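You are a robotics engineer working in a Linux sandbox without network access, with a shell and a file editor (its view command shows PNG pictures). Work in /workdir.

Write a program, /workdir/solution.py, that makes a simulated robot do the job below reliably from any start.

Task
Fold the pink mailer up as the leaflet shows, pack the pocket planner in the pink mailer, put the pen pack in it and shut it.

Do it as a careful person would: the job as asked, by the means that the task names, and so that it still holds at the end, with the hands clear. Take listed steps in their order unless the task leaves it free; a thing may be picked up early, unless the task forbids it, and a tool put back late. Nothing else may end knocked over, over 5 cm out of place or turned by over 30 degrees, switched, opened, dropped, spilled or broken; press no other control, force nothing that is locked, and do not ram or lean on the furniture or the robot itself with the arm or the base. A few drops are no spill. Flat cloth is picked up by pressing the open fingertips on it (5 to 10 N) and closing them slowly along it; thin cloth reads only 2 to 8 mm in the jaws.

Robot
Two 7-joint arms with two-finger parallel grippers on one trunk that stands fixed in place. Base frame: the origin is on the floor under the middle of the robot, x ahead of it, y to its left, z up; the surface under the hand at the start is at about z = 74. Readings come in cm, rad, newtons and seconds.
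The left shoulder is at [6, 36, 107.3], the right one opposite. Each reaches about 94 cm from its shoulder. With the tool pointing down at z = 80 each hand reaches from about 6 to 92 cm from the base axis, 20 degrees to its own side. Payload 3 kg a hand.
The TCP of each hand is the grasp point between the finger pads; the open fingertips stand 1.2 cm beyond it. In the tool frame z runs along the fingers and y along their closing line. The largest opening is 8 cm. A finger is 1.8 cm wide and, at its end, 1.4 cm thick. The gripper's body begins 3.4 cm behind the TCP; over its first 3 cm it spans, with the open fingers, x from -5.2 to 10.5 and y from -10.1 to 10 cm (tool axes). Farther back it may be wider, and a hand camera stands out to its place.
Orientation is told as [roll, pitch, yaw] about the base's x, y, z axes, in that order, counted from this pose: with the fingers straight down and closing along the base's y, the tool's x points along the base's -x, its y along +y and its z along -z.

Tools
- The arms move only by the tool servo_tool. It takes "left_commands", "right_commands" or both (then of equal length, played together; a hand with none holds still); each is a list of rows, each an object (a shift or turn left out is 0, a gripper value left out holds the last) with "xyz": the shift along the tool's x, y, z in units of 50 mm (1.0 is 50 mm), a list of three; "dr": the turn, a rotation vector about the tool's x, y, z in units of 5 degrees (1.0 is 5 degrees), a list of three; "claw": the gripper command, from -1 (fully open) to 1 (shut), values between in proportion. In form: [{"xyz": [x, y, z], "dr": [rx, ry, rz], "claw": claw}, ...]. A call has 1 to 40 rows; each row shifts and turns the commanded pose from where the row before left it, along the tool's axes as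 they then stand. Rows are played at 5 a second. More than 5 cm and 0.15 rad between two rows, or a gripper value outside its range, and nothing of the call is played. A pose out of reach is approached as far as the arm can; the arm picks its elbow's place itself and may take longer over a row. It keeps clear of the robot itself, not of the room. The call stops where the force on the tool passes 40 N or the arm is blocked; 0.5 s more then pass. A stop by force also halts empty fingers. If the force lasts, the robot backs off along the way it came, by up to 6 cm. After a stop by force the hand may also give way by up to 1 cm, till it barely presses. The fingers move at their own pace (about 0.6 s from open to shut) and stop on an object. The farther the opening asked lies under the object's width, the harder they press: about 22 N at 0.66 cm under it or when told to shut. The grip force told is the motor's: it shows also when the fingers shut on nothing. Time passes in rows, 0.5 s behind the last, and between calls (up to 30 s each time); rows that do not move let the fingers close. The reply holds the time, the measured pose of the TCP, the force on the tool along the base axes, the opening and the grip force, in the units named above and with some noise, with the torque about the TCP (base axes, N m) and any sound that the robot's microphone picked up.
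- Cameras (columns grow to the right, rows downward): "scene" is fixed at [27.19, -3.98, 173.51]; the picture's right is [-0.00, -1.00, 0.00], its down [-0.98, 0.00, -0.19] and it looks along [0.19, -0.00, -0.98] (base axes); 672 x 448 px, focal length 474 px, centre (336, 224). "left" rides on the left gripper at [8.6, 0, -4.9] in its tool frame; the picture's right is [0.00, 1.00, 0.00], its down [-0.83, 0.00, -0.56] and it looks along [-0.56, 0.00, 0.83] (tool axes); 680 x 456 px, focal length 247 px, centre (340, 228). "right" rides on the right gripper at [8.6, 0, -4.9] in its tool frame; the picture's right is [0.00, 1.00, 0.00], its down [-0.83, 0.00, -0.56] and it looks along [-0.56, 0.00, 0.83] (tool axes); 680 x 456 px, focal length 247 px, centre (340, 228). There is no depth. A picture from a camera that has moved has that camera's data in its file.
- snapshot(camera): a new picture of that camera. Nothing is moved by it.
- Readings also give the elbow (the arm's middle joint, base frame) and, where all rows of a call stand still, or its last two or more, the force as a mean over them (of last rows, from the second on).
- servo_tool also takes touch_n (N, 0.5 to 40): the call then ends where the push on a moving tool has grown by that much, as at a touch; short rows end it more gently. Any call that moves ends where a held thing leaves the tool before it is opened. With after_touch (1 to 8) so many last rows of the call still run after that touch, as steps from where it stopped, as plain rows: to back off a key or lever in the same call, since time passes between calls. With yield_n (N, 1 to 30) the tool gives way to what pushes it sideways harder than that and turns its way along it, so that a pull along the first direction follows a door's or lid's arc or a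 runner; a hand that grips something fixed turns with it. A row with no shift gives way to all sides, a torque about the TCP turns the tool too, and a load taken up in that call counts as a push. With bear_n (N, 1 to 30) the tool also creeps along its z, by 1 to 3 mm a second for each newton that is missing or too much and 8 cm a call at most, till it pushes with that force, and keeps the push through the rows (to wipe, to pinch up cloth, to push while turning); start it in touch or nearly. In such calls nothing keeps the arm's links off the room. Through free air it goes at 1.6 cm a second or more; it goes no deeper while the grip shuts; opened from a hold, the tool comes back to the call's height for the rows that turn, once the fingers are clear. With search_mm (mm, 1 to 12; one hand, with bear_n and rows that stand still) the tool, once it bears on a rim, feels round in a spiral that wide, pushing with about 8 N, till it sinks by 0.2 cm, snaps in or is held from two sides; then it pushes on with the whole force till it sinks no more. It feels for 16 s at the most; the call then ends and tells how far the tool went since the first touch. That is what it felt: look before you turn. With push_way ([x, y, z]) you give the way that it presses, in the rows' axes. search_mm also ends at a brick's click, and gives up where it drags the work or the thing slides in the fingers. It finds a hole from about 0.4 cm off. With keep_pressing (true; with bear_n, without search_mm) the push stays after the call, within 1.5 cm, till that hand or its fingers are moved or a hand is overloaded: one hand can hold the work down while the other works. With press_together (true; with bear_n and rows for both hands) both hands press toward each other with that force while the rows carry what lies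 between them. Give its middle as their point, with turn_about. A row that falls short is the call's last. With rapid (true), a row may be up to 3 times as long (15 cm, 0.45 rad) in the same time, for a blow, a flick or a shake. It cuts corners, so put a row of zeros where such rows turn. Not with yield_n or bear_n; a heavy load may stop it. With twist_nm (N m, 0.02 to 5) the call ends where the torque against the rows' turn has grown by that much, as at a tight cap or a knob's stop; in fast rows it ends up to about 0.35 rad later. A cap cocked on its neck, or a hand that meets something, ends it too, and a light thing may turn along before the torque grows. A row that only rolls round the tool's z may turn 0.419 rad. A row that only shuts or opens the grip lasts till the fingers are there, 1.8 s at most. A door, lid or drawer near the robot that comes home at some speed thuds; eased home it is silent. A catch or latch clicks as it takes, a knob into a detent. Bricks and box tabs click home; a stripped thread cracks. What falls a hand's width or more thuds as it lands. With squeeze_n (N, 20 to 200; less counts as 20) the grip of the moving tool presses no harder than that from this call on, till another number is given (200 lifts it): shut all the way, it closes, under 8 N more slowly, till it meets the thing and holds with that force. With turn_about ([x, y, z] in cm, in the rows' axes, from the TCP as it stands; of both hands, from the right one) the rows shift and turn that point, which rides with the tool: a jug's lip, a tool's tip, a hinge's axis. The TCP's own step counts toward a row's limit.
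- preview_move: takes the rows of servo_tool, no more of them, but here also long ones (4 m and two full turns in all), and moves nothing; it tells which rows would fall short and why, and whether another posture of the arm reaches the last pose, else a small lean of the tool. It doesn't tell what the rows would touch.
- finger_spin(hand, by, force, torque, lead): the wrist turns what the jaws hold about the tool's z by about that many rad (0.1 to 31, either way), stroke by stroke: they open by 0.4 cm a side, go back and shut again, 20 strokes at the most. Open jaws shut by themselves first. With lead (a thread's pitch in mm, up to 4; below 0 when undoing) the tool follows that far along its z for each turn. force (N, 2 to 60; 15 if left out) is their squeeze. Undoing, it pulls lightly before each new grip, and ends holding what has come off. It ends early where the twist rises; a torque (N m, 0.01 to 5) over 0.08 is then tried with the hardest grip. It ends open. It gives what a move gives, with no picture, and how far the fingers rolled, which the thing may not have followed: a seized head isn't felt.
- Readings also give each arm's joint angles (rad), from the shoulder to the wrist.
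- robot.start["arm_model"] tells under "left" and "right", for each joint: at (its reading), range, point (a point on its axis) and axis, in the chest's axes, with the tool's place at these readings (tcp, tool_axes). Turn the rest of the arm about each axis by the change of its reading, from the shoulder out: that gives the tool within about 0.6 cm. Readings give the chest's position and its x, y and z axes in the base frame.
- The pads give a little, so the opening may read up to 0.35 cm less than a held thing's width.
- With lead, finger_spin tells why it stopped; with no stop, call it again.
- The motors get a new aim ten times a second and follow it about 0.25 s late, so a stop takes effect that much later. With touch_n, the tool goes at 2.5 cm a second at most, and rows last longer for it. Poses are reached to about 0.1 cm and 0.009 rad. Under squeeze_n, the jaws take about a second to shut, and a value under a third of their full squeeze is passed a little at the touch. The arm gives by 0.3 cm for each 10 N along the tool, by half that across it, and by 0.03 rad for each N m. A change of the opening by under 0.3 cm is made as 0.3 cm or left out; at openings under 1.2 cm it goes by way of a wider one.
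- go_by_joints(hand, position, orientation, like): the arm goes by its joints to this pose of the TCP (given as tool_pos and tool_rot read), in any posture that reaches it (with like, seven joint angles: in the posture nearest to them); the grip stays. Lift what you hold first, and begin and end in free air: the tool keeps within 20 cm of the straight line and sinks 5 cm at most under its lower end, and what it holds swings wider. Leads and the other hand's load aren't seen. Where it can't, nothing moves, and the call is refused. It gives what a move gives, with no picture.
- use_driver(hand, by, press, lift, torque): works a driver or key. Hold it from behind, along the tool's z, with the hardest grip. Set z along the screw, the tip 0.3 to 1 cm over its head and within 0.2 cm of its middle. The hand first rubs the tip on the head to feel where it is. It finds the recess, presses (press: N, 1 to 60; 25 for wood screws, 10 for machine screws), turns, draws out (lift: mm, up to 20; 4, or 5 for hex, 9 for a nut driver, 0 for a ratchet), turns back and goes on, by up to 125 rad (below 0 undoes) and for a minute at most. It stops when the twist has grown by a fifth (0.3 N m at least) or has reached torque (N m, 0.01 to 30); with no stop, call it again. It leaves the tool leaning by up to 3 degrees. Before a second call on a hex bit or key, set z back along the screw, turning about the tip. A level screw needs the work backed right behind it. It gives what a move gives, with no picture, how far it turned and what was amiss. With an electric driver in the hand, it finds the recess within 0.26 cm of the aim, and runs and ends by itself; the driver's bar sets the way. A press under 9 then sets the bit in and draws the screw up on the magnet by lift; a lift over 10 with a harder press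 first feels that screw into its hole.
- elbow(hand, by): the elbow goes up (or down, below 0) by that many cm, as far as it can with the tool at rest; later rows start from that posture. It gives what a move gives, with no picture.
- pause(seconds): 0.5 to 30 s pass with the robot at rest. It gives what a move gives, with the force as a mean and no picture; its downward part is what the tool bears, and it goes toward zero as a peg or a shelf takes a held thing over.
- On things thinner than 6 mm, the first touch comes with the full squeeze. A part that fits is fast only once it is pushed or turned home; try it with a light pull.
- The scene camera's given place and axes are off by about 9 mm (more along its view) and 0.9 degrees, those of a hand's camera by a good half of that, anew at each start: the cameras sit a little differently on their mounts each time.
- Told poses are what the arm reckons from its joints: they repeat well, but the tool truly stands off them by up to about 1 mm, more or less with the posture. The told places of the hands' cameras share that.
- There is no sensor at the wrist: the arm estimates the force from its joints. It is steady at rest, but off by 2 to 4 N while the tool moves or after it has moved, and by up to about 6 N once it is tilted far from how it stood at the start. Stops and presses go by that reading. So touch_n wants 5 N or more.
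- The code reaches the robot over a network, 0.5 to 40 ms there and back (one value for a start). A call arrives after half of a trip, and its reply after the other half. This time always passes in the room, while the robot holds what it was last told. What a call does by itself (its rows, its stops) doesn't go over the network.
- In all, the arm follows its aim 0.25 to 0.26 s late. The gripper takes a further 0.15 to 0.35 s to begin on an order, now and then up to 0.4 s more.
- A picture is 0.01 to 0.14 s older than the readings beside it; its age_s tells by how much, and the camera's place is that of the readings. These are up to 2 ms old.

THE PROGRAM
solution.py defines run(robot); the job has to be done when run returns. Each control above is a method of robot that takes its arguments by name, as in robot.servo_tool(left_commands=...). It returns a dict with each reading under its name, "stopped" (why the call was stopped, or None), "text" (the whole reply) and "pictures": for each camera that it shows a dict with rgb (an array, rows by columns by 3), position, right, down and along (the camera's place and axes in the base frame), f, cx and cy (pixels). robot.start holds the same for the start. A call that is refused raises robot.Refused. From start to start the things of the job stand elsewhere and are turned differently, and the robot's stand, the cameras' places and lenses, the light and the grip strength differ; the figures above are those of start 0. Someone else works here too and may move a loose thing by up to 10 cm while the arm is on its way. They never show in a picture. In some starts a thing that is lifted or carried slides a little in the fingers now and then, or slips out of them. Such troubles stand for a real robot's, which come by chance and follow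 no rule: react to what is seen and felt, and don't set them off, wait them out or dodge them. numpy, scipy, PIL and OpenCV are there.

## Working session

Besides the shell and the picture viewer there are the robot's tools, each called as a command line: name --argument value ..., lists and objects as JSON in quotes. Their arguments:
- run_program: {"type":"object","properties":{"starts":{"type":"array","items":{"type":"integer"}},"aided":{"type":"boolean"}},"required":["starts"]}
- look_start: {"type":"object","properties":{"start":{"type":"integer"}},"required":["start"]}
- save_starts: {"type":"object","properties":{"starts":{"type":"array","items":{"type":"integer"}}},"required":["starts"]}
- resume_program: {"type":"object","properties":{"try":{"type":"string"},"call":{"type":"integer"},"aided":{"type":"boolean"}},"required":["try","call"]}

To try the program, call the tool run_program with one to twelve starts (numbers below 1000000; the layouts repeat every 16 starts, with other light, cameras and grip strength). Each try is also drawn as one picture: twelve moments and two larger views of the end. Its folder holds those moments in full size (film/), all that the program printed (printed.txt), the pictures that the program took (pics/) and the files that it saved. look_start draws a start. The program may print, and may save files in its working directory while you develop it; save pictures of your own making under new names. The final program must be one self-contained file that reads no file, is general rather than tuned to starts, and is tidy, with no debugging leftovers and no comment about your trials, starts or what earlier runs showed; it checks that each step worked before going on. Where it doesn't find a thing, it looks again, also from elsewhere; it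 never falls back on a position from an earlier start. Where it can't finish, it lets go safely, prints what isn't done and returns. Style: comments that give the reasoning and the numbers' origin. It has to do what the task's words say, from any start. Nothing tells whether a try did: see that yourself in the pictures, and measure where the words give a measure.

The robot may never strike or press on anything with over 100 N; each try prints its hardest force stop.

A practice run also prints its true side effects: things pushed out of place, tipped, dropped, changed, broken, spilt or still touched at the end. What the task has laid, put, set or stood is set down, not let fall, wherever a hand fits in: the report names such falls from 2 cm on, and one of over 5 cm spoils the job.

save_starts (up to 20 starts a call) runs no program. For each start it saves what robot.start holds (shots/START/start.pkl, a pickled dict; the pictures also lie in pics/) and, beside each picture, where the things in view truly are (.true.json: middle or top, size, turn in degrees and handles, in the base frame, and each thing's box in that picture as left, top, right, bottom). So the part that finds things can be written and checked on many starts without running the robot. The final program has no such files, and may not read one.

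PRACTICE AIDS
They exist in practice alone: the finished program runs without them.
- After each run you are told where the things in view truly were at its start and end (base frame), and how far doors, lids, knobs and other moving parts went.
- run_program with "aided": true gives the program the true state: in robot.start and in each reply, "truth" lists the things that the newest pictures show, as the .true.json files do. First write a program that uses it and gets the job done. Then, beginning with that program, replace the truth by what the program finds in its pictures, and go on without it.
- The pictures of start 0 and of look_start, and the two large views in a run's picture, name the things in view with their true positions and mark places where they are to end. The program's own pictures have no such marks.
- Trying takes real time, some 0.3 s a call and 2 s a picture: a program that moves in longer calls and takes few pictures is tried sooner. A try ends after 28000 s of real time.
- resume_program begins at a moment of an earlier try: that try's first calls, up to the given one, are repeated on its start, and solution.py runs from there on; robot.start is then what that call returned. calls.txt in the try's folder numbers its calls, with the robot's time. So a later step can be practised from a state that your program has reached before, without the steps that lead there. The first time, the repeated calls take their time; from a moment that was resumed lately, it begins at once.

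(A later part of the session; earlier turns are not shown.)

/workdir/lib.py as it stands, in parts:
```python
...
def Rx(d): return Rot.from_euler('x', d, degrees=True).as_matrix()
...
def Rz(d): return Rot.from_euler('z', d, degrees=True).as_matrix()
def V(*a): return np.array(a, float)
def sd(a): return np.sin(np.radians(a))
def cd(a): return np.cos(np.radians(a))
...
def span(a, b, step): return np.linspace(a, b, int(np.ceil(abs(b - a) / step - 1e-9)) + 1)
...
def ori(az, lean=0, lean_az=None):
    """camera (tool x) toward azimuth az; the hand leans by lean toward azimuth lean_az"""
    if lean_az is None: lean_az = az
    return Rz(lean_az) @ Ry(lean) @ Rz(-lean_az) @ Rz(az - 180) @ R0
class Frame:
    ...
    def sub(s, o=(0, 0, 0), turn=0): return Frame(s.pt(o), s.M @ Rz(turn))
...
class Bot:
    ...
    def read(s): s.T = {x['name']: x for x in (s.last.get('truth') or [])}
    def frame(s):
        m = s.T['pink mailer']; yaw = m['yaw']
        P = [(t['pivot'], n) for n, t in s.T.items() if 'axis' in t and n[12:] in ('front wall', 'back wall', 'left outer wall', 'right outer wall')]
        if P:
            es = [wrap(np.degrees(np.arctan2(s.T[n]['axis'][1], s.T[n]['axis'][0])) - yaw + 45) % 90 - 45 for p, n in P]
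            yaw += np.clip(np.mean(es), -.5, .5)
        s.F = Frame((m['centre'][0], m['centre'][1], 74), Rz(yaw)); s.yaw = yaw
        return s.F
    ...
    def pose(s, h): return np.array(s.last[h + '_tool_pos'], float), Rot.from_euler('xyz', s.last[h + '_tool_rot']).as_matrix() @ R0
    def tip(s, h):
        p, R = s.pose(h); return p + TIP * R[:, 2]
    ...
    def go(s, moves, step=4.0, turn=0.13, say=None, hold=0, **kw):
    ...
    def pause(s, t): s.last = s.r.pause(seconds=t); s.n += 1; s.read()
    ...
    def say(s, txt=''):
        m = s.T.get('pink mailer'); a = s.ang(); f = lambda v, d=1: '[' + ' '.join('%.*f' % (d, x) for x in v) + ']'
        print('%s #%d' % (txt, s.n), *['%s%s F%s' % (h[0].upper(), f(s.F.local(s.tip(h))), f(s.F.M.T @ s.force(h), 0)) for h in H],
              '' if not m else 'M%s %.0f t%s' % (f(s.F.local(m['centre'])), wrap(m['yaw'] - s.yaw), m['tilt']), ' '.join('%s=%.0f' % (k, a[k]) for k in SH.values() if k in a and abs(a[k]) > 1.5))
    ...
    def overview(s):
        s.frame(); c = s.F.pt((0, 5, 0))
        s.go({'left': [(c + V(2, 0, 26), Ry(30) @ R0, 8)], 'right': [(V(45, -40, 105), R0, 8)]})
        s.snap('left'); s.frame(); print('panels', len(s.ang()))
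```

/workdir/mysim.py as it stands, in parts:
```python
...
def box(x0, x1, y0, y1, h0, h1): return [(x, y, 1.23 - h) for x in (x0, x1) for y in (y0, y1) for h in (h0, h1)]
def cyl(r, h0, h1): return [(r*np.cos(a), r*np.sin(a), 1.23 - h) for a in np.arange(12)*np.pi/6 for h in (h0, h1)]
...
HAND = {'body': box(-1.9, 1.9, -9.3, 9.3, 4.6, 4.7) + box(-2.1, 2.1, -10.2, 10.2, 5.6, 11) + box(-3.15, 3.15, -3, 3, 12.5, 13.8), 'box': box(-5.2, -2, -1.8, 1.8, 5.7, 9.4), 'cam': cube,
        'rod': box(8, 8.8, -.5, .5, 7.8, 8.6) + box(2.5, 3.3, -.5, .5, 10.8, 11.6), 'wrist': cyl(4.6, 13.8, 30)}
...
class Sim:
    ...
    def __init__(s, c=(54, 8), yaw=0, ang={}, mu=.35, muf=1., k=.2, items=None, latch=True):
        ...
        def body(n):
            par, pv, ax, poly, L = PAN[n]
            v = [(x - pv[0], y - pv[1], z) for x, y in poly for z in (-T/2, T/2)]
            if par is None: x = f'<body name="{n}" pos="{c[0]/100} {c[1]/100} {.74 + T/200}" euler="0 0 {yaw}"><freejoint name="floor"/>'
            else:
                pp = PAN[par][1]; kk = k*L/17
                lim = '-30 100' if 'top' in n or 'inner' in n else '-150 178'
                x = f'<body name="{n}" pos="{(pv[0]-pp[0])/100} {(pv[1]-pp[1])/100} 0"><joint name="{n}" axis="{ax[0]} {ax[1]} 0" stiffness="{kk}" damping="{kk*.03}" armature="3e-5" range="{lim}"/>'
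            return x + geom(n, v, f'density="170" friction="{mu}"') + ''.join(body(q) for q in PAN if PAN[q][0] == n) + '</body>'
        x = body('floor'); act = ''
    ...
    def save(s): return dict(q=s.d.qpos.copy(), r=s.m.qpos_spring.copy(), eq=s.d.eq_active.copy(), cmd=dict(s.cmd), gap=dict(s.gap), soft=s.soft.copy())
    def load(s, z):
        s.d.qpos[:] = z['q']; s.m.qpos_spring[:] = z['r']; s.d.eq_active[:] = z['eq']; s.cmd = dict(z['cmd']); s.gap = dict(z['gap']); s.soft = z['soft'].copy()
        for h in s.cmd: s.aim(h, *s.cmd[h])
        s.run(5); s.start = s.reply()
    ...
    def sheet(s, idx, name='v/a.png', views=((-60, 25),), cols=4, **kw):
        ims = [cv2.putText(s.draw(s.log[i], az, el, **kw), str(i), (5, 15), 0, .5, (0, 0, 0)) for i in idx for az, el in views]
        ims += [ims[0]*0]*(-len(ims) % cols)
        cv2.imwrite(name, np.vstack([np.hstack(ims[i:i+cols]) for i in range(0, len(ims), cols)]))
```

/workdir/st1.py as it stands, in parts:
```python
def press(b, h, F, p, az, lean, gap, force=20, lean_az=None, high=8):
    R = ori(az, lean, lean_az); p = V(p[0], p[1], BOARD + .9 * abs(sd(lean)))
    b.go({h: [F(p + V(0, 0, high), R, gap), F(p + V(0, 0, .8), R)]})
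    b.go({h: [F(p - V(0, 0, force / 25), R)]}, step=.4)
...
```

```bash
cd /workdir; cat >> lib.py <<'E'
BOARD = .29
FRONT = V(-.9, 0, 0)     # fingertip edge on the side away from the camera
def blend(keys, step):
    out = []
    for a, c in zip(keys, keys[1:]):
        a, c = V(*a), V(*c)
        out += [a + (c - a) * t for t in span(0, 1, step / max(step, np.abs(c - a).max()))[1:]]
    return out
E
cat > st2.py <<'E'
def swing(F, B, A, short=0, gap=None, out=0, x=0):
    P = V(x, 5.4 - (10.8 - short) * cd(B), .145 + (10.8 - short) * sd(B)); phi = B + A
    return F(P + (2.3 + out) * V(0, -cd(phi), sd(phi)), Rx(90 - phi) @ ori(180), gap)
def back_wall(b, F):
    b.go({'right': [swing(F, 0, 85, 0, 5, 7), swing(F, 0, 85, 0, 5)]})
    b.go({'right': [swing(F, 0, 85, 0, 0)]}, hold=3, say='pinch')
    press(b, 'left', F, (0, 19), 90, 12, 6, 25)
    K = [(0, 85, 0), (10, 80, .6), (25, 75, .9), (45, 60, .9), (70, 30, .7), (95, 10, .5)]
    for k in zip(K, K[1:]):
        b.go({'right': [swing(F, *q) for q in blend(k, 5)]}, say=str(k[1]))
    b.go({'left': [F((0, 19, 3), ori(90, 12)), F((0, 38, 12), ori(90, 12))]}, say='free')
    K = [(95, 10, .5), (115, 5, .5), (134, 3, .2)]
    for k in zip(K, K[1:]):
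        b.go({'right': [swing(F, *q) for q in blend(k, 5)]}, say=str(k[1]))
    b.pause(10)
    K = [(134, 3, .2), (85, 20, 0), (40, 55, 0), (0, 92, 0)]
    for k in zip(K, K[1:]):
        b.go({'right': [swing(F, *q) for q in blend(k, 5)]}, say=str(k[1]))
    b.go({'right': [swing(F, 0, 90, 0, 4)]}, hold=3, say='open')
    b.go({'right': [swing(F, 0, 90, 0, 4, 7)]}, say='up')
E
cat > t2.py <<'E'
import mysim,time,pickle
exec(open('lib.py').read()); exec(open('st1.py').read()); exec(open('st2.py').read())
S=mysim.Sim(yaw=0,ang={'front wall':80}); b=Bot(S); F=b.frame()
b.go({'left':[F((0,25,15),ori(90))],'right':[F((0,-10,15),ori(180))]}); n=len(S.log)
back_wall(b,F)
pickle.dump(S.save(),open('s2.pkl','wb'))
S.sheet(range(n+3,len(S.log)-1),size=(300,240),views=((-10,15),),sc=5,look=(0,10,12),cols=5)
E
time python t2.py
```

```text
pinch #3 L[0.0 25.0 15.0] F[-0 0 -0] R[0.0 -5.6 2.4] F[0 1 0] M[0.0 -0.1 0.7] -0 t4 F=82 B=3
  NOTE 6 touch {front wall|right body  2.9}
(10, 80, 0.6) #6 L[0.0 19.1 0.4] F[0 6 25] R[-0.0 -4.9 4.3] F[-0 -13 3] M[-0.0 0.2 1.7] 0 t16 F=74 B=16
  NOTE 7 touch {front wall|right body  2.1}
(25, 75, 0.9) #7 L[0.0 19.2 0.4] F[0 8 25] R[-0.0 -3.5 6.9] F[-0 -16 9] M[-0.0 0.8 3.0] 0 t32 F=69 B=31
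  NOTE 8 touch {front wall|right body  6.0}
(45, 60, 0.9) #8 L[0.0 19.1 0.4] F[0 6 25] R[-0.0 -1.2 9.6] F[-0 -7 5] M[-0.0 2.0 4.3] -0 t50 F=55 B=50
  NOTE 9 touch {front wall|right body  9.9}
(70, 30, 0.7) #9 L[0.0 19.1 0.4] F[0 4 25] R[-0.0 2.3 12.0] F[-0 -2 2] M[-0.0 3.7 5.7] -0 t72 F=28 B=68 L=4
  NOTE 10 touch {front wall|right body  10.9, left wrist|right body  6.1}
(95, 10, 0.5) #10 L[0.0 19.1 0.5] F[0 5 26] R[-0.0 6.7 12.7] F[-0 -7 3] M[-0.0 5.9 6.3] -0 t96 F=9 B=88 L=7
  NOTE 11 touch {front wall|right body  9.4, left wrist|right body  23.8}
free #11 L[-0.0 38.0 12.0] F[-0 0 0] R[0.0 6.9 12.6] F[0 0 -0] M[-0.0 8.5 6.5] -0 t70 F=35 B=59 L=9
  NOTE 12 touch {front wall|right body  2.8}
(115, 5, 0.5) #12 L[-0.0 38.0 12.0] F[-0 0 0] R[0.0 10.9 11.7] F[0 -2 5] M[-0.0 11.5 5.4] 0 t78 F=42 B=78
STOP limit force in row 3 (right)
  NOTE 13 touch {front wall|right body  2.9}
(134, 3, 0.2) #13 L[-0.0 38.0 12.0] F[-0 0 0] R[0.0 13.1 11.8] F[-0 -1 2] M[-0.0 12.5 5.6] 0 t88 F=43 B=88
STOP limit force in row 1 (right)
  NOTE 15 touch {front wall|right body  2.6, left wrist|right wrist  1.9}
(85, 20, 0) #15 L[-0.0 38.0 12.0] F[-0 0 0] R[0.0 13.4 11.8] F[0 -1 2] M[-0.0 12.6 5.6] -0 t90 F=43 B=90
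  NOTE 16 touch {front wall|right body  11.1}
(40, 55, 0) #16 L[-0.0 38.0 12.0] F[0 -0 -0] R[0.0 -2.7 9.4] F[-0 -1 2] M[-0.0 0.8 4.2] 0 t49 F=46 B=49
  NOTE 17 touch {front wall|right body  10.2}
(0, 92, 0) #17 L[-0.0 38.0 12.0] F[0 -0 -0] R[0.0 -5.3 2.5] F[-0 -0 1] M[-0.0 0.0 0.7] 0 t6 F=86 B=47 L=-3
  NOTE 18 touch {front wall|right mid-1  0.1}
open #18 L[-0.0 38.0 12.0] F[0 -0 -0] R[0.0 -5.4 2.4] F[-0 -0 0] M[-0.0 1.4 0.4] 0 t3 F=47 B=47 L=-3
up #19 L[-0.0 38.0 12.0] F[0 -0 -0] R[0.0 -5.4 9.4] F[-0 0 0] M[-0.0 1.3 0.1] 0 t0 F=46 B=47 L=-3
real	0m6.636s
user	0m6.528s
sys	0m0.128s
```

```bash
cd /workdir; python - <<'E'
s=open('mysim.py').read()
s=s.replace('''f'<body name="{n}" pos="{c[0]/100}''','''f'<body name="{n}" gravcomp=".9" pos="{c[0]/100}''').replace('''f'<body name="{n}" pos="{(pv[0]''','''f'<body name="{n}" gravcomp=".9" pos="{(pv[0]''').replace('density="170"','density="1700"').replace('kk*.03','kk*.08').replace('armature="3e-5"','armature="1e-4"')
open('mysim.py','w').write(s)
s=open('st2.py').read()
s=s.replace("(0, 19), 90, 12, 6, 25","(0, 20.3), 90, 20, 6, 22").replace("(10, 80, .6), (25, 75, .9), (45, 60, .9), (70, 30, .7), (95, 10, .5)","(10, 80, .4), (25, 75, .7), (45, 60, .7), (70, 30, .7), (92, 8, .6)").replace("(95, 10, .5)","(92, 8, .6)").replace("F((0, 19, 3), ori(90, 12)), F((0, 38, 12), ori(90, 12))","F((0, 21, 3), ori(90, 20)), F((0, 42, 12), ori(90, 20))")
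open('st2.py','w').write(s)
E
time python t2.py
```

```text
pinch #3 L[0.0 25.0 15.0] F[-0 0 -0] R[-0.0 -5.6 2.4] F[0 -0 0] M[-0.0 0.0 0.1] 0 t0 F=85
(10, 80, 0.4) #6 L[0.0 20.4 0.6] F[0 4 23] R[-0.0 -5.1 4.3] F[-0 -11 1] M[-0.0 0.2 1.1] 0 t10 F=81 B=10
(25, 75, 0.7) #7 L[0.0 20.4 0.6] F[0 6 23] R[0.0 -3.6 6.9] F[0 -12 5] M[0.0 0.6 2.4] 0 t24 F=80 B=24
(45, 60, 0.7) #8 L[0.0 20.4 0.6] F[0 6 23] R[0.0 -1.4 9.8] F[0 -9 7] M[0.0 1.6 3.9] 0 t44 F=67 B=44
(70, 30, 0.7) #9 L[0.0 20.4 0.6] F[0 6 23] R[0.0 2.2 12.3] F[0 -7 11] M[0.0 3.5 5.1] 0 t67 F=40 B=67
(92, 8, 0.6) #10 L[0.0 20.4 0.6] F[0 6 23] R[0.0 6.1 13.2] F[0 -2 16] M[-0.0 5.6 5.5] -0 t91 F=9 B=91
free #11 L[-0.0 42.0 12.0] F[-0 0 0] R[0.0 6.1 13.2] F[0 -2 16] M[-0.0 5.6 5.5] -0 t91 F=9 B=91
(115, 5, 0.5) #12 L[-0.0 42.0 12.0] F[-0 0 0] R[0.0 11.0 12.0] F[0 4 15] M[-0.0 7.7 5.1] -0 t113 F=7 B=113
(134, 3, 0.2) #13 L[-0.0 42.0 12.0] F[-0 0 0] R[-0.0 14.5 10.0] F[-0 3 17] M[-0.0 9.2 4.5] -0 t132 F=7 B=128 L=4
(85, 20, 0) #15 L[-0.0 42.0 12.0] F[-0 0 0] R[-0.0 5.1 13.1] F[-0 0 -0] M[-0.0 5.2 5.7] -0 t82 F=23 B=80 L=2
(40, 55, 0) #16 L[-0.0 42.0 12.0] F[-0 0 0] R[-0.0 -2.7 9.5] F[-0 -1 2] M[-0.0 1.2 3.8] -0 t42 F=53 B=71 L=-3
(0, 92, 0) #17 L[-0.0 42.0 12.0] F[-0 0 0] R[0.0 -5.3 2.5] F[0 -1 1] M[-0.0 0.0 0.3] 0 t2 F=90 B=75
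  NOTE 18 touch {front wall|right mid-1  0.1}
open #18 L[-0.0 42.0 12.0] F[-0 0 0] R[0.0 -5.4 2.4] F[-0 -0 -0] M[-0.0 0.8 0.4] 0 t2 F=53 B=74
up #19 L[-0.0 42.0 12.0] F[-0 0 0] R[-0.0 -5.4 9.4] F[-0 0 0] M[-0.0 0.7 0.3] 0 t1 F=52 B=72 L=-3
real	0m12.021s
user	0m12.123s
sys	0m0.087s
```

```bash
cd /workdir; cat > e11.py <<'E'
def run(robot):
    b = Bot(robot)
    b.go({'right': [(V(55, -20, 100), ori(180), 8)], 'left': [(b.tip('left') + V(0, 0, 15), b.cmd['left'][1], 8)]})
    b.T = {'pink mailer': {'centre': [54, 7.7], 'yaw': 6}}
    b.overview(); F = b.frame(); b.say('start')
    b.go({'left':[F((0,25,15),ori(90))],'right':[F((0,-10,15),ori(180))]})
    back_wall(b, F)
E
cat lib.py st1.py st2.py e11.py > solution.py
```

```text
(no output)
```

resume_program --try "016_start1" --call 13 --aided true

```text
start 1: the program ran to its end; ended at 84 s after 22 calls; force stops 0; side effects: none; picture: runs/029_start1/film.png
truly, at the start (base frame, cm): pink mailer middle [54.0, 7.7, 74.1], turned 6.0 degrees; pocket planner middle [54.4, -24.8, 75.2], turned -108.0 degrees; pink mailer inside top [54.0, 8.1, 74.3], turned 6.0 degrees; pen pack middle [63.6, -28.1, 75.2], turned -113.0 degrees; pink mailer back wall middle [53.1, 16.1, 74.1], turned to -0.0 degrees (shut 90.0, open 0.0); pink mailer lid middle [52.2, 24.2, 74.1], turned to -0.0 degrees (shut 90.0, open 0.0); pink mailer left back ear middle [42.3, 14.7, 74.1], turned to 0.0 degrees (shut 90.0, open 0.0); pink mailer right back ear middle [63.9, 17.1, 74.1], turned to 0.0 degrees (shut 90.0, open 0.0); pink mailer left lid wing middle [42.4, 23.2, 74.1], turned to 0.0 degrees (shut 90.0, open 0.0); pink mailer right lid wing middle [62.0, 25.3, 74.1], turned to 0.0 degrees (shut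 90.0, open 0.0); pink mailer left outer wall middle [42.3, 6.4, 74.1], turned to -0.0 degrees (shut 90.0, open 0.0); pink mailer tuck flap middle [51.3, 32.0, 74.1], turned to -0.0 degrees (shut 90.0, open 0.0); pink mailer right outer wall middle [65.8, 9.1, 74.1], turned to -0.0 degrees (shut 90.0, open 0.0); pink mailer left wall top middle [39.0, 6.1, 74.1], turned to 0.0 degrees (shut 90.0, open 0.0); pink mailer front wall middle [54.9, -0.5, 74.1], turned to 0.0 degrees (shut 90.0, open 0.0); pink mailer right wall top middle [69.0, 9.4, 74.1], turned to 0.0 degrees (shut 90.0, open 0.0)
truly, at the end (base frame, cm): pink mailer middle [54.1, 7.8, 74.2], turned 6.0 degrees; pocket planner middle [54.4, -24.8, 75.2], turned -108.0 degrees; pink mailer inside top [54.1, 8.2, 74.3], turned 6.0 degrees; pen pack middle [63.6, -28.1, 75.2], turned -113.0 degrees; pink mailer front wall middle [55.0, -0.4, 74.2], turned to 0.3 degrees (shut 90.0, open 0.0); pink mailer left front ear middle [44.2, -1.5, 74.2], turned to -0.0 degrees (shut 90.0, open 0.0); pink mailer right front ear middle [65.8, 0.8, 74.2], turned to -0.0 degrees (shut 90.0, open 0.0); pink mailer left outer wall middle [42.4, 6.6, 74.2], turned to 0.0 degrees (shut 90.0, open 0.0); pink mailer right outer wall middle [65.9, 9.1, 74.2], turned to 0.0 degrees (shut 90.0, open 0.0); pink mailer back wall middle [53.2, 16.1, 74.2], turned to -0.0 degrees (shut 90.0, open 0.0); pink mailer left wall top middle [39.1, 6.2, 74.2], turned to -0.0 degrees (shut 90.0, open 0.0); pink mailer right wall top middle [69.1, 9.4, 74.2], turned to -0.0 degrees (shut 90.0, open 0.0); pink mailer left back ear middle [42.4, 14.8, 74.2], turned to 0.0 degrees (shut 90.0, open 0.0); pink mailer right back ear middle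 [64.0, 17.2, 74.2], turned to 0.0 degrees (shut 90.0, open 0.0); pink mailer left inner wall middle [35.9, 5.9, 74.2], turned to -0.0 degrees (shut 90.0, open 0.0); pink mailer right inner wall middle [72.3, 9.8, 74.2], turned to -0.0 degrees (shut 90.0, open 0.0)
truly, parts that move: pink mailer back wall turns from 90 (shut) to 0 (open) degrees: -0 at the start, -0 to -0 on the way, -0 at the end; pink mailer lid turns from 90 (shut) to 0 (open) degrees: -0 at the start, -0.1 to -0 on the way, -0 at the end; pink mailer left back ear turns from 90 (shut) to 0 (open) degrees: 0 at the start, 0 to 0 on the way, 0 at the end; pink mailer right back ear turns from 90 (shut) to 0 (open) degrees: 0 at the start, 0 to 0 on the way, 0 at the end; pink mailer left lid wing turns from 90 (shut) to 0 (open) degrees: 0 at the start, 0 to 0.1 on the way, 0.1 at the end; pink mailer right lid wing turns from 90 (shut) to 0 (open) degrees: 0 at the start, 0 to 0.1 on the way, 0.1 at the end; pink mailer left outer wall turns from 90 (shut) to 0 (open) degrees: -0 at the start, -0 to -0 on the way, 0 at the end; pink mailer tuck flap turns from 90 (shut) to 0 (open) degrees: -0 at the start, -0 to 0.3 on the way, 0.3 at the end
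panels 12
start #3 L[1.3 4.7 25.0] F[-0 -1 -1] R[-14.2 -46.6 29.6] F[-1 1 0] M[0.0 0.0 0.2] -0 t0 
pinch #6 L[0.0 25.0 15.0] F[2 1 -1] R[-0.0 -5.6 2.4] F[-0 0 -1] M[0.0 0.0 0.2] -0 t0 
(10, 80, 0.4) #9 L[0.1 20.2 0.6] F[-8 1 25] R[-0.0 -4.9 4.2] F[-1 1 -0] M[0.0 0.0 0.2] -0 t0 
(25, 75, 0.7) #10 L[0.1 20.2 0.6] F[-8 1 24] R[-0.1 -3.3 6.5] F[-2 -0 -0] M[0.0 0.0 0.2] -0 t0 
(45, 60, 0.7) #11 L[0.1 20.2 0.6] F[-8 1 26] R[-0.1 -1.2 9.4] F[-1 0 1] M[0.0 0.0 0.2] -0 t0 
  NOTE 12 right hand out of reach, approached as far as the arm can: row 5 (row 5: the arm would meet the other arm; short by 0.7 cm and 0.017 rad)
(70, 30, 0.7) #12 L[0.1 20.2 0.6] F[-7 2 25] R[-0.1 0.9 11.1] F[-2 0 0] M[0.0 0.0 0.2] -0 t0 
  NOTE 13 right hand out of reach, approached as far as the arm can: row 1 (row 1: the arm would meet the other arm; short by 2.4 cm and 0.035 rad)
(92, 8, 0.6) #13 L[0.1 20.2 0.6] F[-7 1 25] R[-0.1 0.8 11.1] F[-2 1 0] M[0.0 0.0 0.2] -0 t0 
free #14 L[0.1 41.9 11.9] F[0 -1 -2] R[0.0 0.9 11.0] F[-2 1 0] M[0.0 0.0 0.2] -0 t0 
(115, 5, 0.5) #15 L[0.1 41.8 11.9] F[0 0 -2] R[0.1 10.9 11.6] F[-2 1 0] M[0.0 0.0 0.2] -0 t0 
  NOTE 16 right hand out of reach, approached as far as the arm can: row 1 (row 1: the arm is stretched; short by 0.9 cm and 0.052 rad)
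(134, 3, 0.2) #16 L[0.1 41.8 11.9] F[1 0 -1] R[-0.0 11.1 11.4] F[-2 1 0] M[0.0 0.0 0.2] -0 t0 
  NOTE 18 right hand out of reach, approached as far as the arm can: row 1 (row 1: the arm is stretched; short by 1.6 cm and 0.122 rad)
(85, 20, 0) #18 L[0.1 41.8 11.9] F[1 0 -1] R[-0.0 11.1 11.4] F[-2 1 0] M[0.0 0.0 0.2] -0 t0 
(40, 55, 0) #19 L[0.1 41.8 11.9] F[0 -1 -1] R[-0.1 -2.7 9.5] F[-3 0 0] M[0.0 0.0 0.2] -0 t0 
(0, 92, 0) #20 L[0.1 41.8 11.9] F[-0 -1 -0] R[-0.1 -5.4 2.5] F[-1 1 1] M[0.0 0.0 0.2] -0 t0 
open #21 L[0.1 41.8 11.9] F[-0 -1 -0] R[-0.1 -5.5 2.6] F[-1 1 -0] M[0.0 0.0 0.2] -0 t0 
up #22 L[0.1 41.8 11.9] F[0 -1 -1] R[-0.1 -5.4 9.5] F[-1 -0 -1] M[0.0 0.0 0.2] -0 t0
```

```bash
cd /workdir; python -c "
import pickle,numpy as np
np.set_printoptions(precision=2,suppress=True)
d=pickle.load(open('shots/1/start.pkl','rb'))
m=d['arm_model']
for h in ('left','right'):
    for k,v in m[h].items():
        if isinstance(v,list) and isinstance(v[0],dict):
            for j in v: print(h,j)
        else: print(h,k,v)
print({k:v for k,v in m.items() if k not in ('left','right')})
"; grep -h -i "preview" runs/*/calls.txt | head -3
```

```text
left at [0.30386, -0.03927, 0.08221, 2.31431, 0.00279, 0.86516, 0.38415]
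left range [[-2.86234, 2.86234], [-1.72788, 1.72788], [-2.86234, 2.86234], [0.10472, 3.03687], [-2.86234, 2.86234], [-0.57596, 3.12414], [-3.64774, 2.07694]]
left point [[6.0, 36.0, 0.0], [6.0, 36.0, 0.0], [4.81, 36.37, 31.58], [12.45, 33.27, 31.9], [44.53, 20.29, 13.32], [44.53, 20.29, 13.32], [52.71, 16.99, 2.63]]
left axis [[0.0, 0.0, -1.0], [0.2993, 0.9542, 0.0], [0.0375, -0.0118, -0.9992], [0.3766, 0.9264, 0.0032], [-0.7067, 0.2851, 0.6475], [0.375, 0.927, 0.0011], [-0.0016, -0.0006, 1.0]]
left slides [False, False, False, False, False, False, False]
left tcp [52.72, 17.0, -7.37]
left tool_axes [[-1.0, 0.0002, -0.0016], [0.0002, 1.0, 0.0006], [0.0016, 0.0006, -1.0]]
right at [0.04485, -0.27349, 0.06475, 2.36597, 0.02217, 1.04877, 0.09687]
right range [[-2.86234, 2.86234], [-1.72788, 1.72788], [-2.86234, 2.86234], [0.10472, 3.03687], [-2.86234, 2.86234], [-0.57596, 3.12414], [-3.64774, 2.07694]]
right point [[6.0, -36.0, 0.0], [6.0, -36.0, 0.0], [-2.52, -36.38, 30.43], [5.37, -35.49, 32.65], [42.58, -31.7, 20.65], [42.58, -31.7, 20.65], [51.33, -30.84, 9.95]]
right axis [[0.0, 0.0, 1.0], [-0.0448, 0.999, 0.0], [-0.2698, -0.0121, 0.9629], [-0.107, 0.9941, -0.0175], [0.8627, 0.0841, -0.4987], [-0.096, 0.9954, 0.0018], [-0.0003, 0.0017, -1.0]]
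right slides [False, False, False, False, False, False, False]
right tcp [51.33, -30.82, -0.05]
right tool_axes [[-1.0, 0.0007, 0.0003], [0.0007, 1.0, 0.0017], [-0.0003, 0.0017, -1.0]]
{}
22 22.7 s preview_move
23 22.8 s preview_move
24 22.8 s preview_move
```

View /workdir/runs/029_start1/film.png

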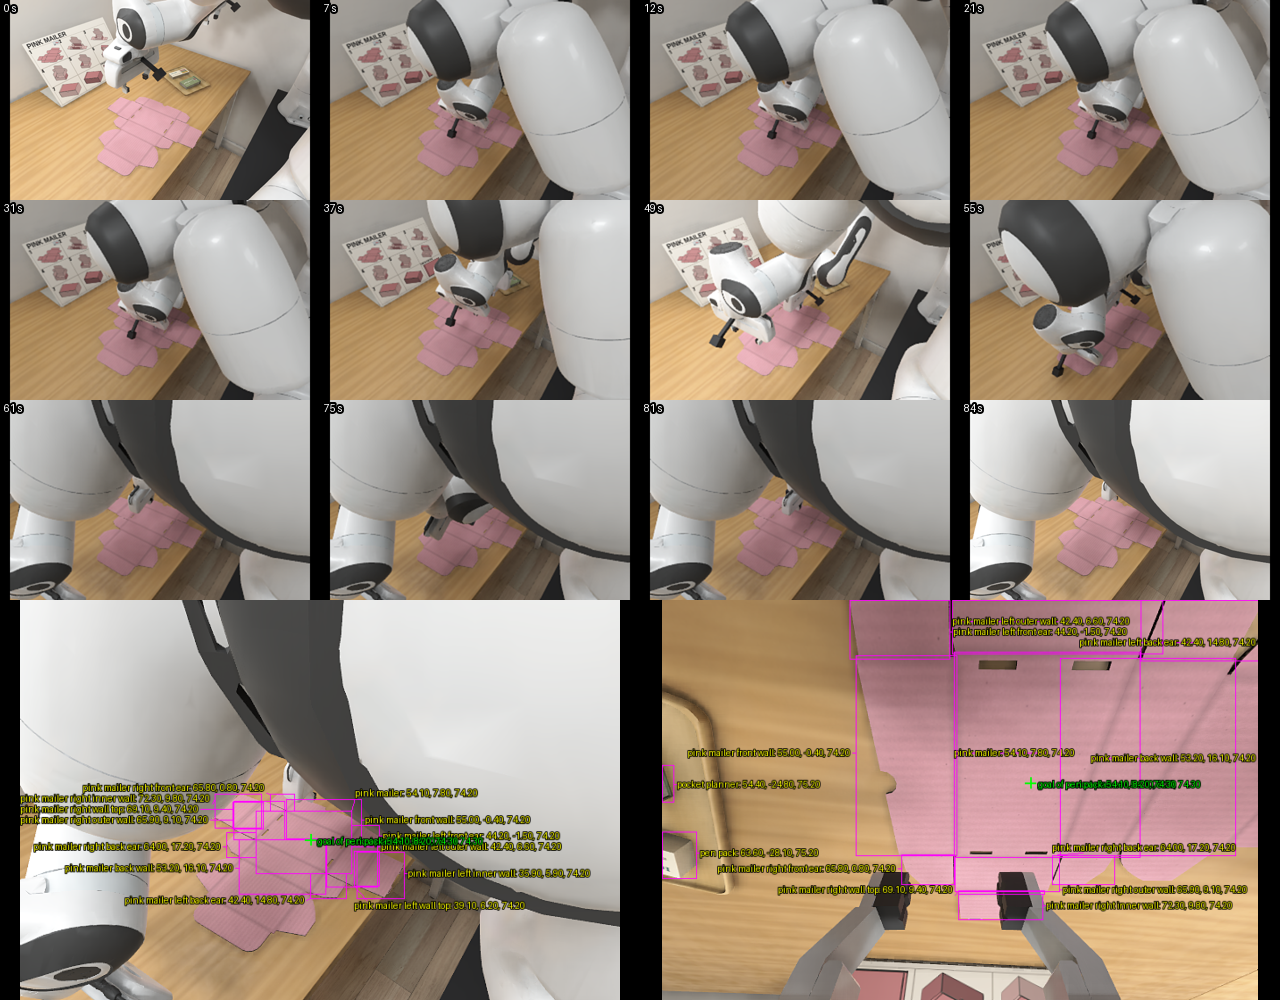

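```bash
cd /workdir; python -c "
import json,glob
for n in range(16):
    T={}
    for f in glob.glob(f'shots/{n}/pics/*.true.json'):
        d=json.load(open(f)); t=d if isinstance(d,list) else d.get('things',d)
        for x in t: T[x['name']]=x
    print(n,*['%s %s %s |'%(k[-6:],T[k]['centre'][:2],T[k].get('yaw')) for k in ('pink mailer','order tray','mailer leaflet') if k in T], [k for k in T if not k.startswith('pink') and k not in ('order tray','mailer leaflet','pen pack','pocket planner')])
"; d=$(grep -l preview runs/*/calls.txt | head -1); d=$(dirname $d); grep -n -A6 "preview_move" $d/solution.py | head -20; tail -5 $d/printed.txt | cut -c1-400
```

```text
0 mailer [50.2, 11.2] 143.0 | r tray [44.3, -24.0] -93.0 | eaflet [83.9, 8.0] -87.0 | []
1 mailer [54.0, 7.7] 6.0 | []
2 mailer [44.0, 10.1] -131.0 | r tray [50.2, -25.6] -122.0 | []
3 mailer [60.9, 18.0] 40.0 | r tray [60.4, -26.4] -78.0 | []
4 mailer [53.8, 14.5] -131.0 | r tray [49.6, -31.6] -101.0 | []
5 mailer [49.0, 5.9] 23.0 | r tray [54.6, -25.0] -83.0 | eaflet [99.5, 10.8] -86.0 | []
6 mailer [53.4, 13.2] -13.0 | r tray [49.3, -28.9] -101.0 | []
7 mailer [56.9, 20.5] 123.0 | r tray [60.6, -20.5] -99.0 | []
8 mailer [53.4, 9.1] -74.0 | r tray [55.1, -33.3] -88.0 | []
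9 mailer [53.9, 13.7] -27.0 | r tray [63.0, -20.7] -113.0 | []
10 mailer [65.7, 7.9] -154.0 | r tray [66.3, -32.3] -63.0 | []
11 mailer [50.1, 11.0] 23.0 | r tray [45.9, -31.1] -108.0 | eaflet [86.1, -5.7] -87.0 | []
12 mailer [60.4, 10.0] -47.0 | r tray [58.1, -22.4] -124.0 | []
13 mailer [60.6, 17.1] -110.0 | r tray [60.6, -28.2] -73.0 | []
14 mailer [43.6, 11.6] 36.0 | r tray [48.4, -26.4] -76.0 | []
15 mailer [57.6, -7.0] 64.0 | r tray [63.5, -37.8] -68.0 | []
67:        r = robot.preview_move(right_commands=b.rows('right', [([52, 10 - d, 99.4], Rz(90) @ R0, 1)]))
68-        print(d, r['text'] if isinstance(r, dict) else r)
69-    b.go('right', [([50, -20, 100], Rz(90) @ R0, 1)])
70-    b.go('left', [([55, 45, 90], Rz(-90) @ R0, 1), ([55, 45, 76], Rz(-90) @ R0, 1)])
71-    for i in range(12):
72-        r = robot.servo_tool(left_commands=[{'xyz': [0, 0, 0.02]}, {}, {}]); print(r['left_tool_pos'], r['left_wrist_force'], r['time_s'])
73-    print(r['text'])
[55.07, 45.09, 75.23] [-1.4, 0.2, 4.5] 42.6
[55.07, 45.09, 75.23] [-0.6, 0.5, 2.0] 43.7
[55.06, 45.09, 75.23] [0.0, 0.7, -0.6] 44.8
[55.06, 45.06, 75.31] [-0.2, 1.4, -0.5] 45.9
[55.07, 45.1, 75.44] [0.5, 1.3, -0.9] 47.0
```

```bash
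cd /workdir; d=$(grep -l preview runs/*/calls.txt | head -1); d=$(dirname $d); grep -i -E "row|reach" $d/printed.txt | head -8 | cut -c1-500; python - <<'E'
import pickle,numpy as np,cv2
# top-down rectified scene views of all 16 layouts
ims=[]
for n in range(16):
    p=pickle.load(open(f'shots/{n}/start.pkl','rb'))['pictures']['scene']
    xs=np.arange(110,10,-.45); ys=np.arange(75,-60,-.45)
    Y,X=np.meshgrid(ys,xs); P=np.stack([X,Y,np.full_like(X,74)],-1)-p['position']
    z=P@np.array(p['along']); u=p['cx']+p['f']*(P@np.array(p['right']))/z; v=p['cy']+p['f']*(P@np.array(p['down']))/z
    u[z<1]=-1
    im=cv2.remap(np.ascontiguousarray(p['rgb'][:,:,::-1]),u.astype('f4'),v.astype('f4'),1)
    for x in (30,50,70,90): cv2.line(im,(0,int((110-x)/.45)),(8,int((110-x)/.45)),(0,255,255),1)
    cv2.line(im,(int(75/.45),0),(int(75/.45),8),(0,255,255),1)
    cv2.putText(im,str(n),(10,15),0,.5,(0,255,0)); ims.append(im)
cv2.imwrite('v/a.png',np.vstack([np.hstack(ims[i:i+4]) for i in range(0,16,4)]))
E
```

```text
16 every row is in reach
14 every row is in reach
12 every row is in reach
11 every row is in reach
10 every row is in reach
9 every row is in reach
8 right hand would fall short: row 6 (row 6: the arm would meet the other arm; short by 1.2 cm and 0.0 rad; no clear posture reaches the last pose from here; it does with the tool turned by [0.192, 0.192, 0.0] rad about the base axes)
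```

View /workdir/v/a.png

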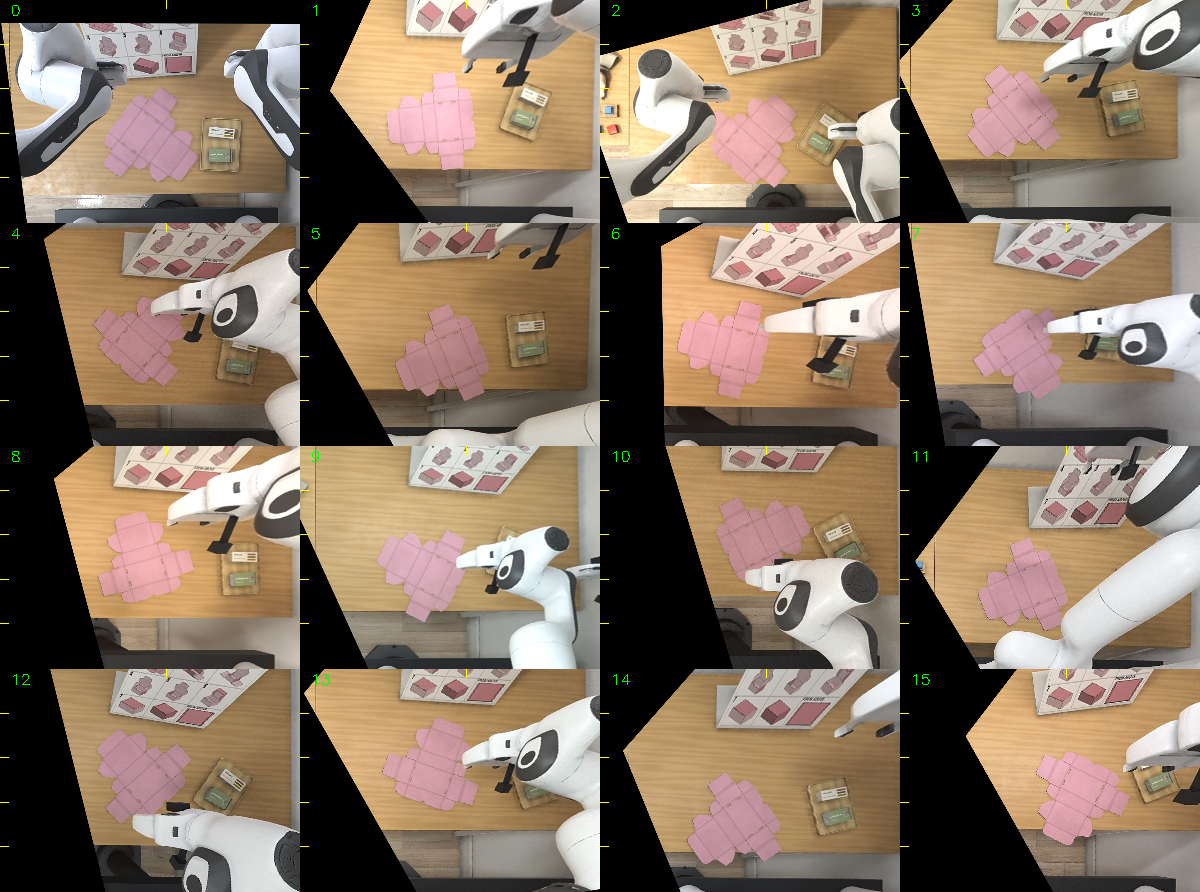

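```bash
cd /workdir; cat > e12.py <<'E'
import re
def run(robot):
    b = Bot(robot); rng = np.random.default_rng(1); out = []
    b.go({'right': [(V(50, -30, 100), ori(180), 4)]})
    for RL in (ori(180), ori(90, 20), ori(180, 25, 90), ori(270, 35, 90), ori(135, 15, 90), ori(90, 0)):
        b.go({'left': [(V(48, 8, 90), RL, 4)]})
        pl, Rl = b.pose('left'); ql = b.last['left_joint angles']
        for i in range(60):
            az = rng.uniform(60, 300); la = rng.uniform(-150, -30); R = ori(az, rng.uniform(-10, 45), la)
            d = Rz(rng.uniform(-140, -40)) @ V(1, 0, 0); end = pl + V(0, 0, rng.uniform(-5, 12))
            p0, Rc = b.cmd['right']; rows = [{'xyz': list(Rc.T @ (end + 34 * d - p0) / 5)}, {'dr': list(np.degrees(Rot.from_matrix(Rc.T @ R).as_rotvec()) / 5)}]
            rows += [{'xyz': list(R.T @ -d / 5)}] * 34
            try: t = robot.preview_move(right_commands=rows)['text']
            except robot.Refused as e: t = str(e)
            out.append(dict(pl=pl, Rl=Rl, ql=ql, R=R, d=d, end=end, t=t))
    for o in out[:4]: print(o['t'][:300])
    pickle.dump(out, open('meet.pkl', 'wb'))
E
cat lib.py e12.py > solution.py
```

```text
(no output)
```

run_program --starts '[1]' --aided true

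```text
start 1: the program ran to its end; ended at 25 s after 367 calls; force stops 0; side effects: none; picture: runs/030_start1/film.png
truly, at the start (base frame, cm): pink mailer middle [54.0, 7.7, 74.1], turned 6.0 degrees; pocket planner middle [54.4, -24.8, 75.2], turned -108.0 degrees; pink mailer inside top [54.0, 8.1, 74.3], turned 6.0 degrees; pen pack middle [63.6, -28.1, 75.2], turned -113.0 degrees; pink mailer back wall middle [53.1, 16.1, 74.1], turned to -0.0 degrees (shut 90.0, open 0.0); pink mailer lid middle [52.2, 24.2, 74.1], turned to -0.0 degrees (shut 90.0, open 0.0); pink mailer left back ear middle [42.3, 14.7, 74.1], turned to 0.0 degrees (shut 90.0, open 0.0); pink mailer right back ear middle [63.9, 17.1, 74.1], turned to 0.0 degrees (shut 90.0, open 0.0); pink mailer left lid wing middle [42.4, 23.2, 74.1], turned to 0.0 degrees (shut 90.0, open 0.0); pink mailer right lid wing middle [62.0, 25.3, 74.1], turned to 0.0 degrees (shut 90.0, open 0.0); pink mailer left outer wall middle [42.3, 6.4, 74.1], turned to -0.0 degrees (shut 90.0, open 0.0); pink mailer tuck flap middle [51.3, 32.0, 74.1], turned to -0.0 degrees (shut 90.0, open 0.0); pink mailer right outer wall middle [65.8, 9.1, 74.1], turned to -0.0 degrees (shut 90.0, open 0.0); pink mailer left wall top middle [39.0, 6.1, 74.1], turned to 0.0 degrees (shut 90.0, open 0.0); pink mailer front wall middle [54.9, -0.5, 74.1], turned to 0.0 degrees (shut 90.0, open 0.0); pink mailer right wall top middle [69.0, 9.4, 74.1], turned to 0.0 degrees (shut 90.0, open 0.0)
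truly, at the end (base frame, cm): pink mailer middle [54.0, 7.7, 74.1], turned 6.0 degrees; pocket planner middle [54.4, -24.8, 75.2], turned -108.0 degrees; pink mailer inside top [54.0, 8.1, 74.3], turned 6.0 degrees; pen pack middle [63.6, -28.1, 75.2], turned -113.0 degrees; pink mailer left outer wall middle [42.3, 6.4, 74.1], turned to -0.0 degrees (shut 90.0, open 0.0); pink mailer left back ear middle [42.3, 14.7, 74.1], turned to 0.0 degrees (shut 90.0, open 0.0); pink mailer left wall top middle [39.0, 6.1, 74.1], turned to 0.0 degrees (shut 90.0, open 0.0); pink mailer back wall middle [53.1, 16.1, 74.1], turned to -0.0 degrees (shut 90.0, open 0.0); pink mailer left front ear middle [44.1, -1.6, 74.1], turned to -0.0 degrees (shut 90.0, open 0.0); pink mailer front wall middle [54.9, -0.5, 74.1], turned to 0.0 degrees (shut 90.0, open 0.0); pink mailer left inner wall middle [35.8, 5.7, 74.1], turned to 0.0 degrees (shut 90.0, open 0.0); pink mailer left lid wing middle [42.4, 23.2, 74.1], turned to 0.0 degrees (shut 90.0, open 0.0); pink mailer lid middle [52.2, 24.2, 74.1], turned to -0.0 degrees (shut 90.0, open 0.0); pink mailer right outer wall middle [65.8, 9.1, 74.1], turned to -0.0 degrees (shut 90.0, open 0.0); pink mailer right back ear middle [63.9, 17.1, 74.1], turned to 0.0 degrees (shut 90.0, open 0.0); pink mailer right front ear middle [65.7, 0.8, 74.1], turned to -0.0 degrees (shut 90.0, open 0.0)
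truly, parts that move: pink mailer back wall turns from 90 (shut) to 0 (open) degrees: -0 at the start, -0 to -0 on the way, -0 at the end; pink mailer lid turns from 90 (shut) to 0 (open) degrees: -0 at the start, -0 to -0 on the way, -0 at the end; pink mailer left back ear turns from 90 (shut) to 0 (open) degrees: 0 at the start, 0 to 0 on the way, 0 at the end; pink mailer right back ear turns from 90 (shut) to 0 (open) degrees: 0 at the start, 0 to 0 on the way, 0 at the end; pink mailer left lid wing turns from 90 (shut) to 0 (open) degrees: 0 at the start, 0 to 0 on the way, 0 at the end; pink mailer right lid wing turns from 90 (shut) to 0 (open) degrees: 0 at the start, 0 to 0 on the way, 0 at the end; pink mailer left outer wall turns from 90 (shut) to 0 (open) degrees: -0 at the start, -0 to -0 on the way, -0 at the end; pink mailer tuck flap turns from 90 (shut) to 0 (open) degrees: -0 at the start, -0 to -0 on the way, -0 at the end
right hand would fall short: row 27, 28, 29, 30, 31, 32, 33, 34, 35, 36 (row 27: the arm would meet the other arm; short by 1.0 cm and 0.0 rad; no clear posture reaches the last pose from here)
right hand would fall short: row 26, 27, 28, 29, 30, 31, 32, 33, 34, 35, 36 (row 26: the arm would meet the other arm; short by 1.0 cm and 0.0 rad; no clear posture reaches the last pose from here)
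right hand would fall short: row 29, 30, 31, 32, 33, 34, 35, 36 (row 29: the arm would meet the other arm; short by 1.0 cm and 0.0 rad; no clear posture reaches the last pose from here; it does with the tool turned by [0.454, -0.244, -0.035] rad about the base axes)
right hand would fall short: row 2, 18, 29, 30, 31, 32, 33, 34, 35, 36 (row 2: joint 4 at its end (1 is at the shoulder); short by 0.2 cm and 0.052 rad; no clear posture reaches the last pose from here; it does with the tool turned by [0.506, -0.105, 0.052] rad about the base axes)
```

```bash
cd /workdir; cat > kin.py <<'E'
import numpy as np, pickle
from scipy.spatial.transform import Rotation as Rot
_M = pickle.load(open('/workdir/shots/1/start.pkl','rb'))['arm_model']
def _rot(a,t):
    K=np.array([[0,-a[2],a[1]],[a[2],0,-a[0]],[-a[1],a[0],0]]); return np.eye(3)+np.sin(t)*K+(1-np.cos(t))*K@K
class Arm:
    def __init__(s,h):
        m=_M[h]; s.q0=np.array(m['at']); s.lim=np.array(m['range']); s.P=np.array(m['point'])+(0,0,107.3); s.A=np.array(m['axis']); s.A/=np.linalg.norm(s.A,axis=1)[:,None]
        s.t=np.array(m['tcp'])+(0,0,107.3); s.R=np.array(m['tool_axes']).T; u,_,v=np.linalg.svd(s.R); s.R=u@v
    def fk(s,q):
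        R=np.eye(3); t=np.zeros(3); P=[];A=[]
        for i in range(7):
            P.append(R@s.P[i]+t); A.append(R@s.A[i]); r=_rot(s.A[i],q[i]-s.q0[i]); t=t+R@(s.P[i]-r@s.P[i]); R=R@r
        return R@s.t+t,R@s.R,np.array(P),np.array(A)
    def ik(s,p,R,q=None,n=60):
        q=(s.q0 if q is None else q).copy()
        for _ in range(n):
            t,Rc,P,A=s.fk(q); e=np.r_[(p-t)/30,Rot.from_matrix(R@Rc.T).as_rotvec()]
            if np.abs(e).max()<2e-4: break
            J=np.vstack([np.cross(A,t-P).T/30,A.T]); free=np.ones(7)
            for k in range(3):
                Jf=J*free; dq=Jf.T@np.linalg.solve(Jf@Jf.T+1e-4*np.eye(6),e); bad=((q>=s.lim[:,1]-1e-6)&(dq>0))|((q<=s.lim[:,0]+1e-6)&(dq<0))
                if not bad.any(): break
                free[bad]=0
            q=np.clip(q+dq*min(1,.25/max(1e-9,np.abs(dq).max())),*s.lim.T)
        return q,np.abs(e).max()
E
cat > fitmeet.py <<'E'
import pickle,re,numpy as np
from kin import *
from scipy.optimize import least_squares
np.set_printoptions(precision=2,suppress=True,linewidth=200)
D=pickle.load(open('runs/030_start1/meet.pkl','rb')); S=[]
from collections import Counter
print(Counter(re.sub(r'\d+','',(re.search(r'\(row \d+: ([^;(]*)',o['t']) or [0,'ok'])[1]) for o in D))
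AR=Arm('right'); AL=Arm('left')
for o in D:
    m=re.search(r'\(row (\d+): the arm would meet the other arm; short by ([\d.]+)',o['t'])
    if not m or int(m[1])<4: continue
    p=o['end']+(34-(int(m[1])-2)+.5)*o['d']; q,e=AR.ik(p,o['R'])
    S.append((o['pl'],o['Rl'],p,o['R'],AL.fk(np.array(o['ql']))[2],AR.fk(q)[2]))
print(len(S)); pickle.dump(S,open('meet2.pkl','wb'))
import mysim
from scipy.spatial import ConvexHull
def pts(v):
    v=np.array(v); h=ConvexHull(v); out=[]
    for t in h.simplices:
        for a in np.linspace(0,1,9):
            for b in np.linspace(0,1-a,max(1,int(9*(1-a)))): out.append(v[t[0]]*a+v[t[1]]*b+v[t[2]]*(1-a-b))
    return np.unique(np.round(np.array(out)*2)/2,axis=0)
from scipy.spatial import cKDTree
parts={k:pts(v) for k,v in mysim.HAND.items()}; parts['wrist']=pts(mysim.cyl(4.6,13.8,24))
parts['fing']=pts(mysim.box(-1,1,-4,4,0,4.6))
res={}
for pl,Rl,p,R,_,_ in S:
    best=min((cKDTree(a@Rl.T+pl).query(b@R.T+p)[0].min(),*sorted((ka,kb))) for ka,a in parts.items() for kb,b in parts.items())
    res.setdefault(best[1:],[]).append(best[0])
for k,v in sorted(res.items()): print(k,len(v),np.percentile(v,[0,25,50,75,100]))
E
python fitmeet.py
```

```text
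Counter({'the arm would meet the other arm': 297, 'ok': 32, 'joint ,  at its end ': 18, 'joint  at its end ': 13})
297
('body', 'body') 50 [0.03 0.07 0.13 0.19 4.92]
('body', 'box') 32 [0.01 0.07 0.1  0.16 3.98]
('body', 'cam') 46 [0.02 0.08 0.14 0.71 7.76]
('body', 'fing') 31 [0.04 0.11 0.14 0.22 6.79]
('body', 'rod') 6 [0.03 0.06 0.08 0.11 0.17]
('body', 'wrist') 41 [0.04 0.09 0.15 0.21 5.59]
('box', 'box') 5 [0.05 0.07 0.07 0.22 1.01]
('box', 'cam') 13 [0.06 0.08 0.09 0.35 3.75]
('box', 'fing') 11 [0.07 0.09 0.14 0.19 2.98]
('box', 'rod') 1 [0.1 0.1 0.1 0.1 0.1]
('box', 'wrist') 9 [0.09 0.1  0.14 0.2  3.39]
('cam', 'cam') 1 [2.17 2.17 2.17 2.17 2.17]
('cam', 'fing') 13 [0.06 0.08 0.1  0.16 2.07]
('cam', 'rod') 1 [0.07 0.07 0.07 0.07 0.07]
('cam', 'wrist') 23 [0.04 0.07 0.1  0.14 0.91]
('fing', 'fing') 10 [0.03 0.07 0.08 0.13 0.15]
('fing', 'wrist') 1 [0.32 0.32 0.32 0.32 0.32]
('wrist', 'wrist') 3 [0.03 0.03 0.03 0.07 0.11]
```

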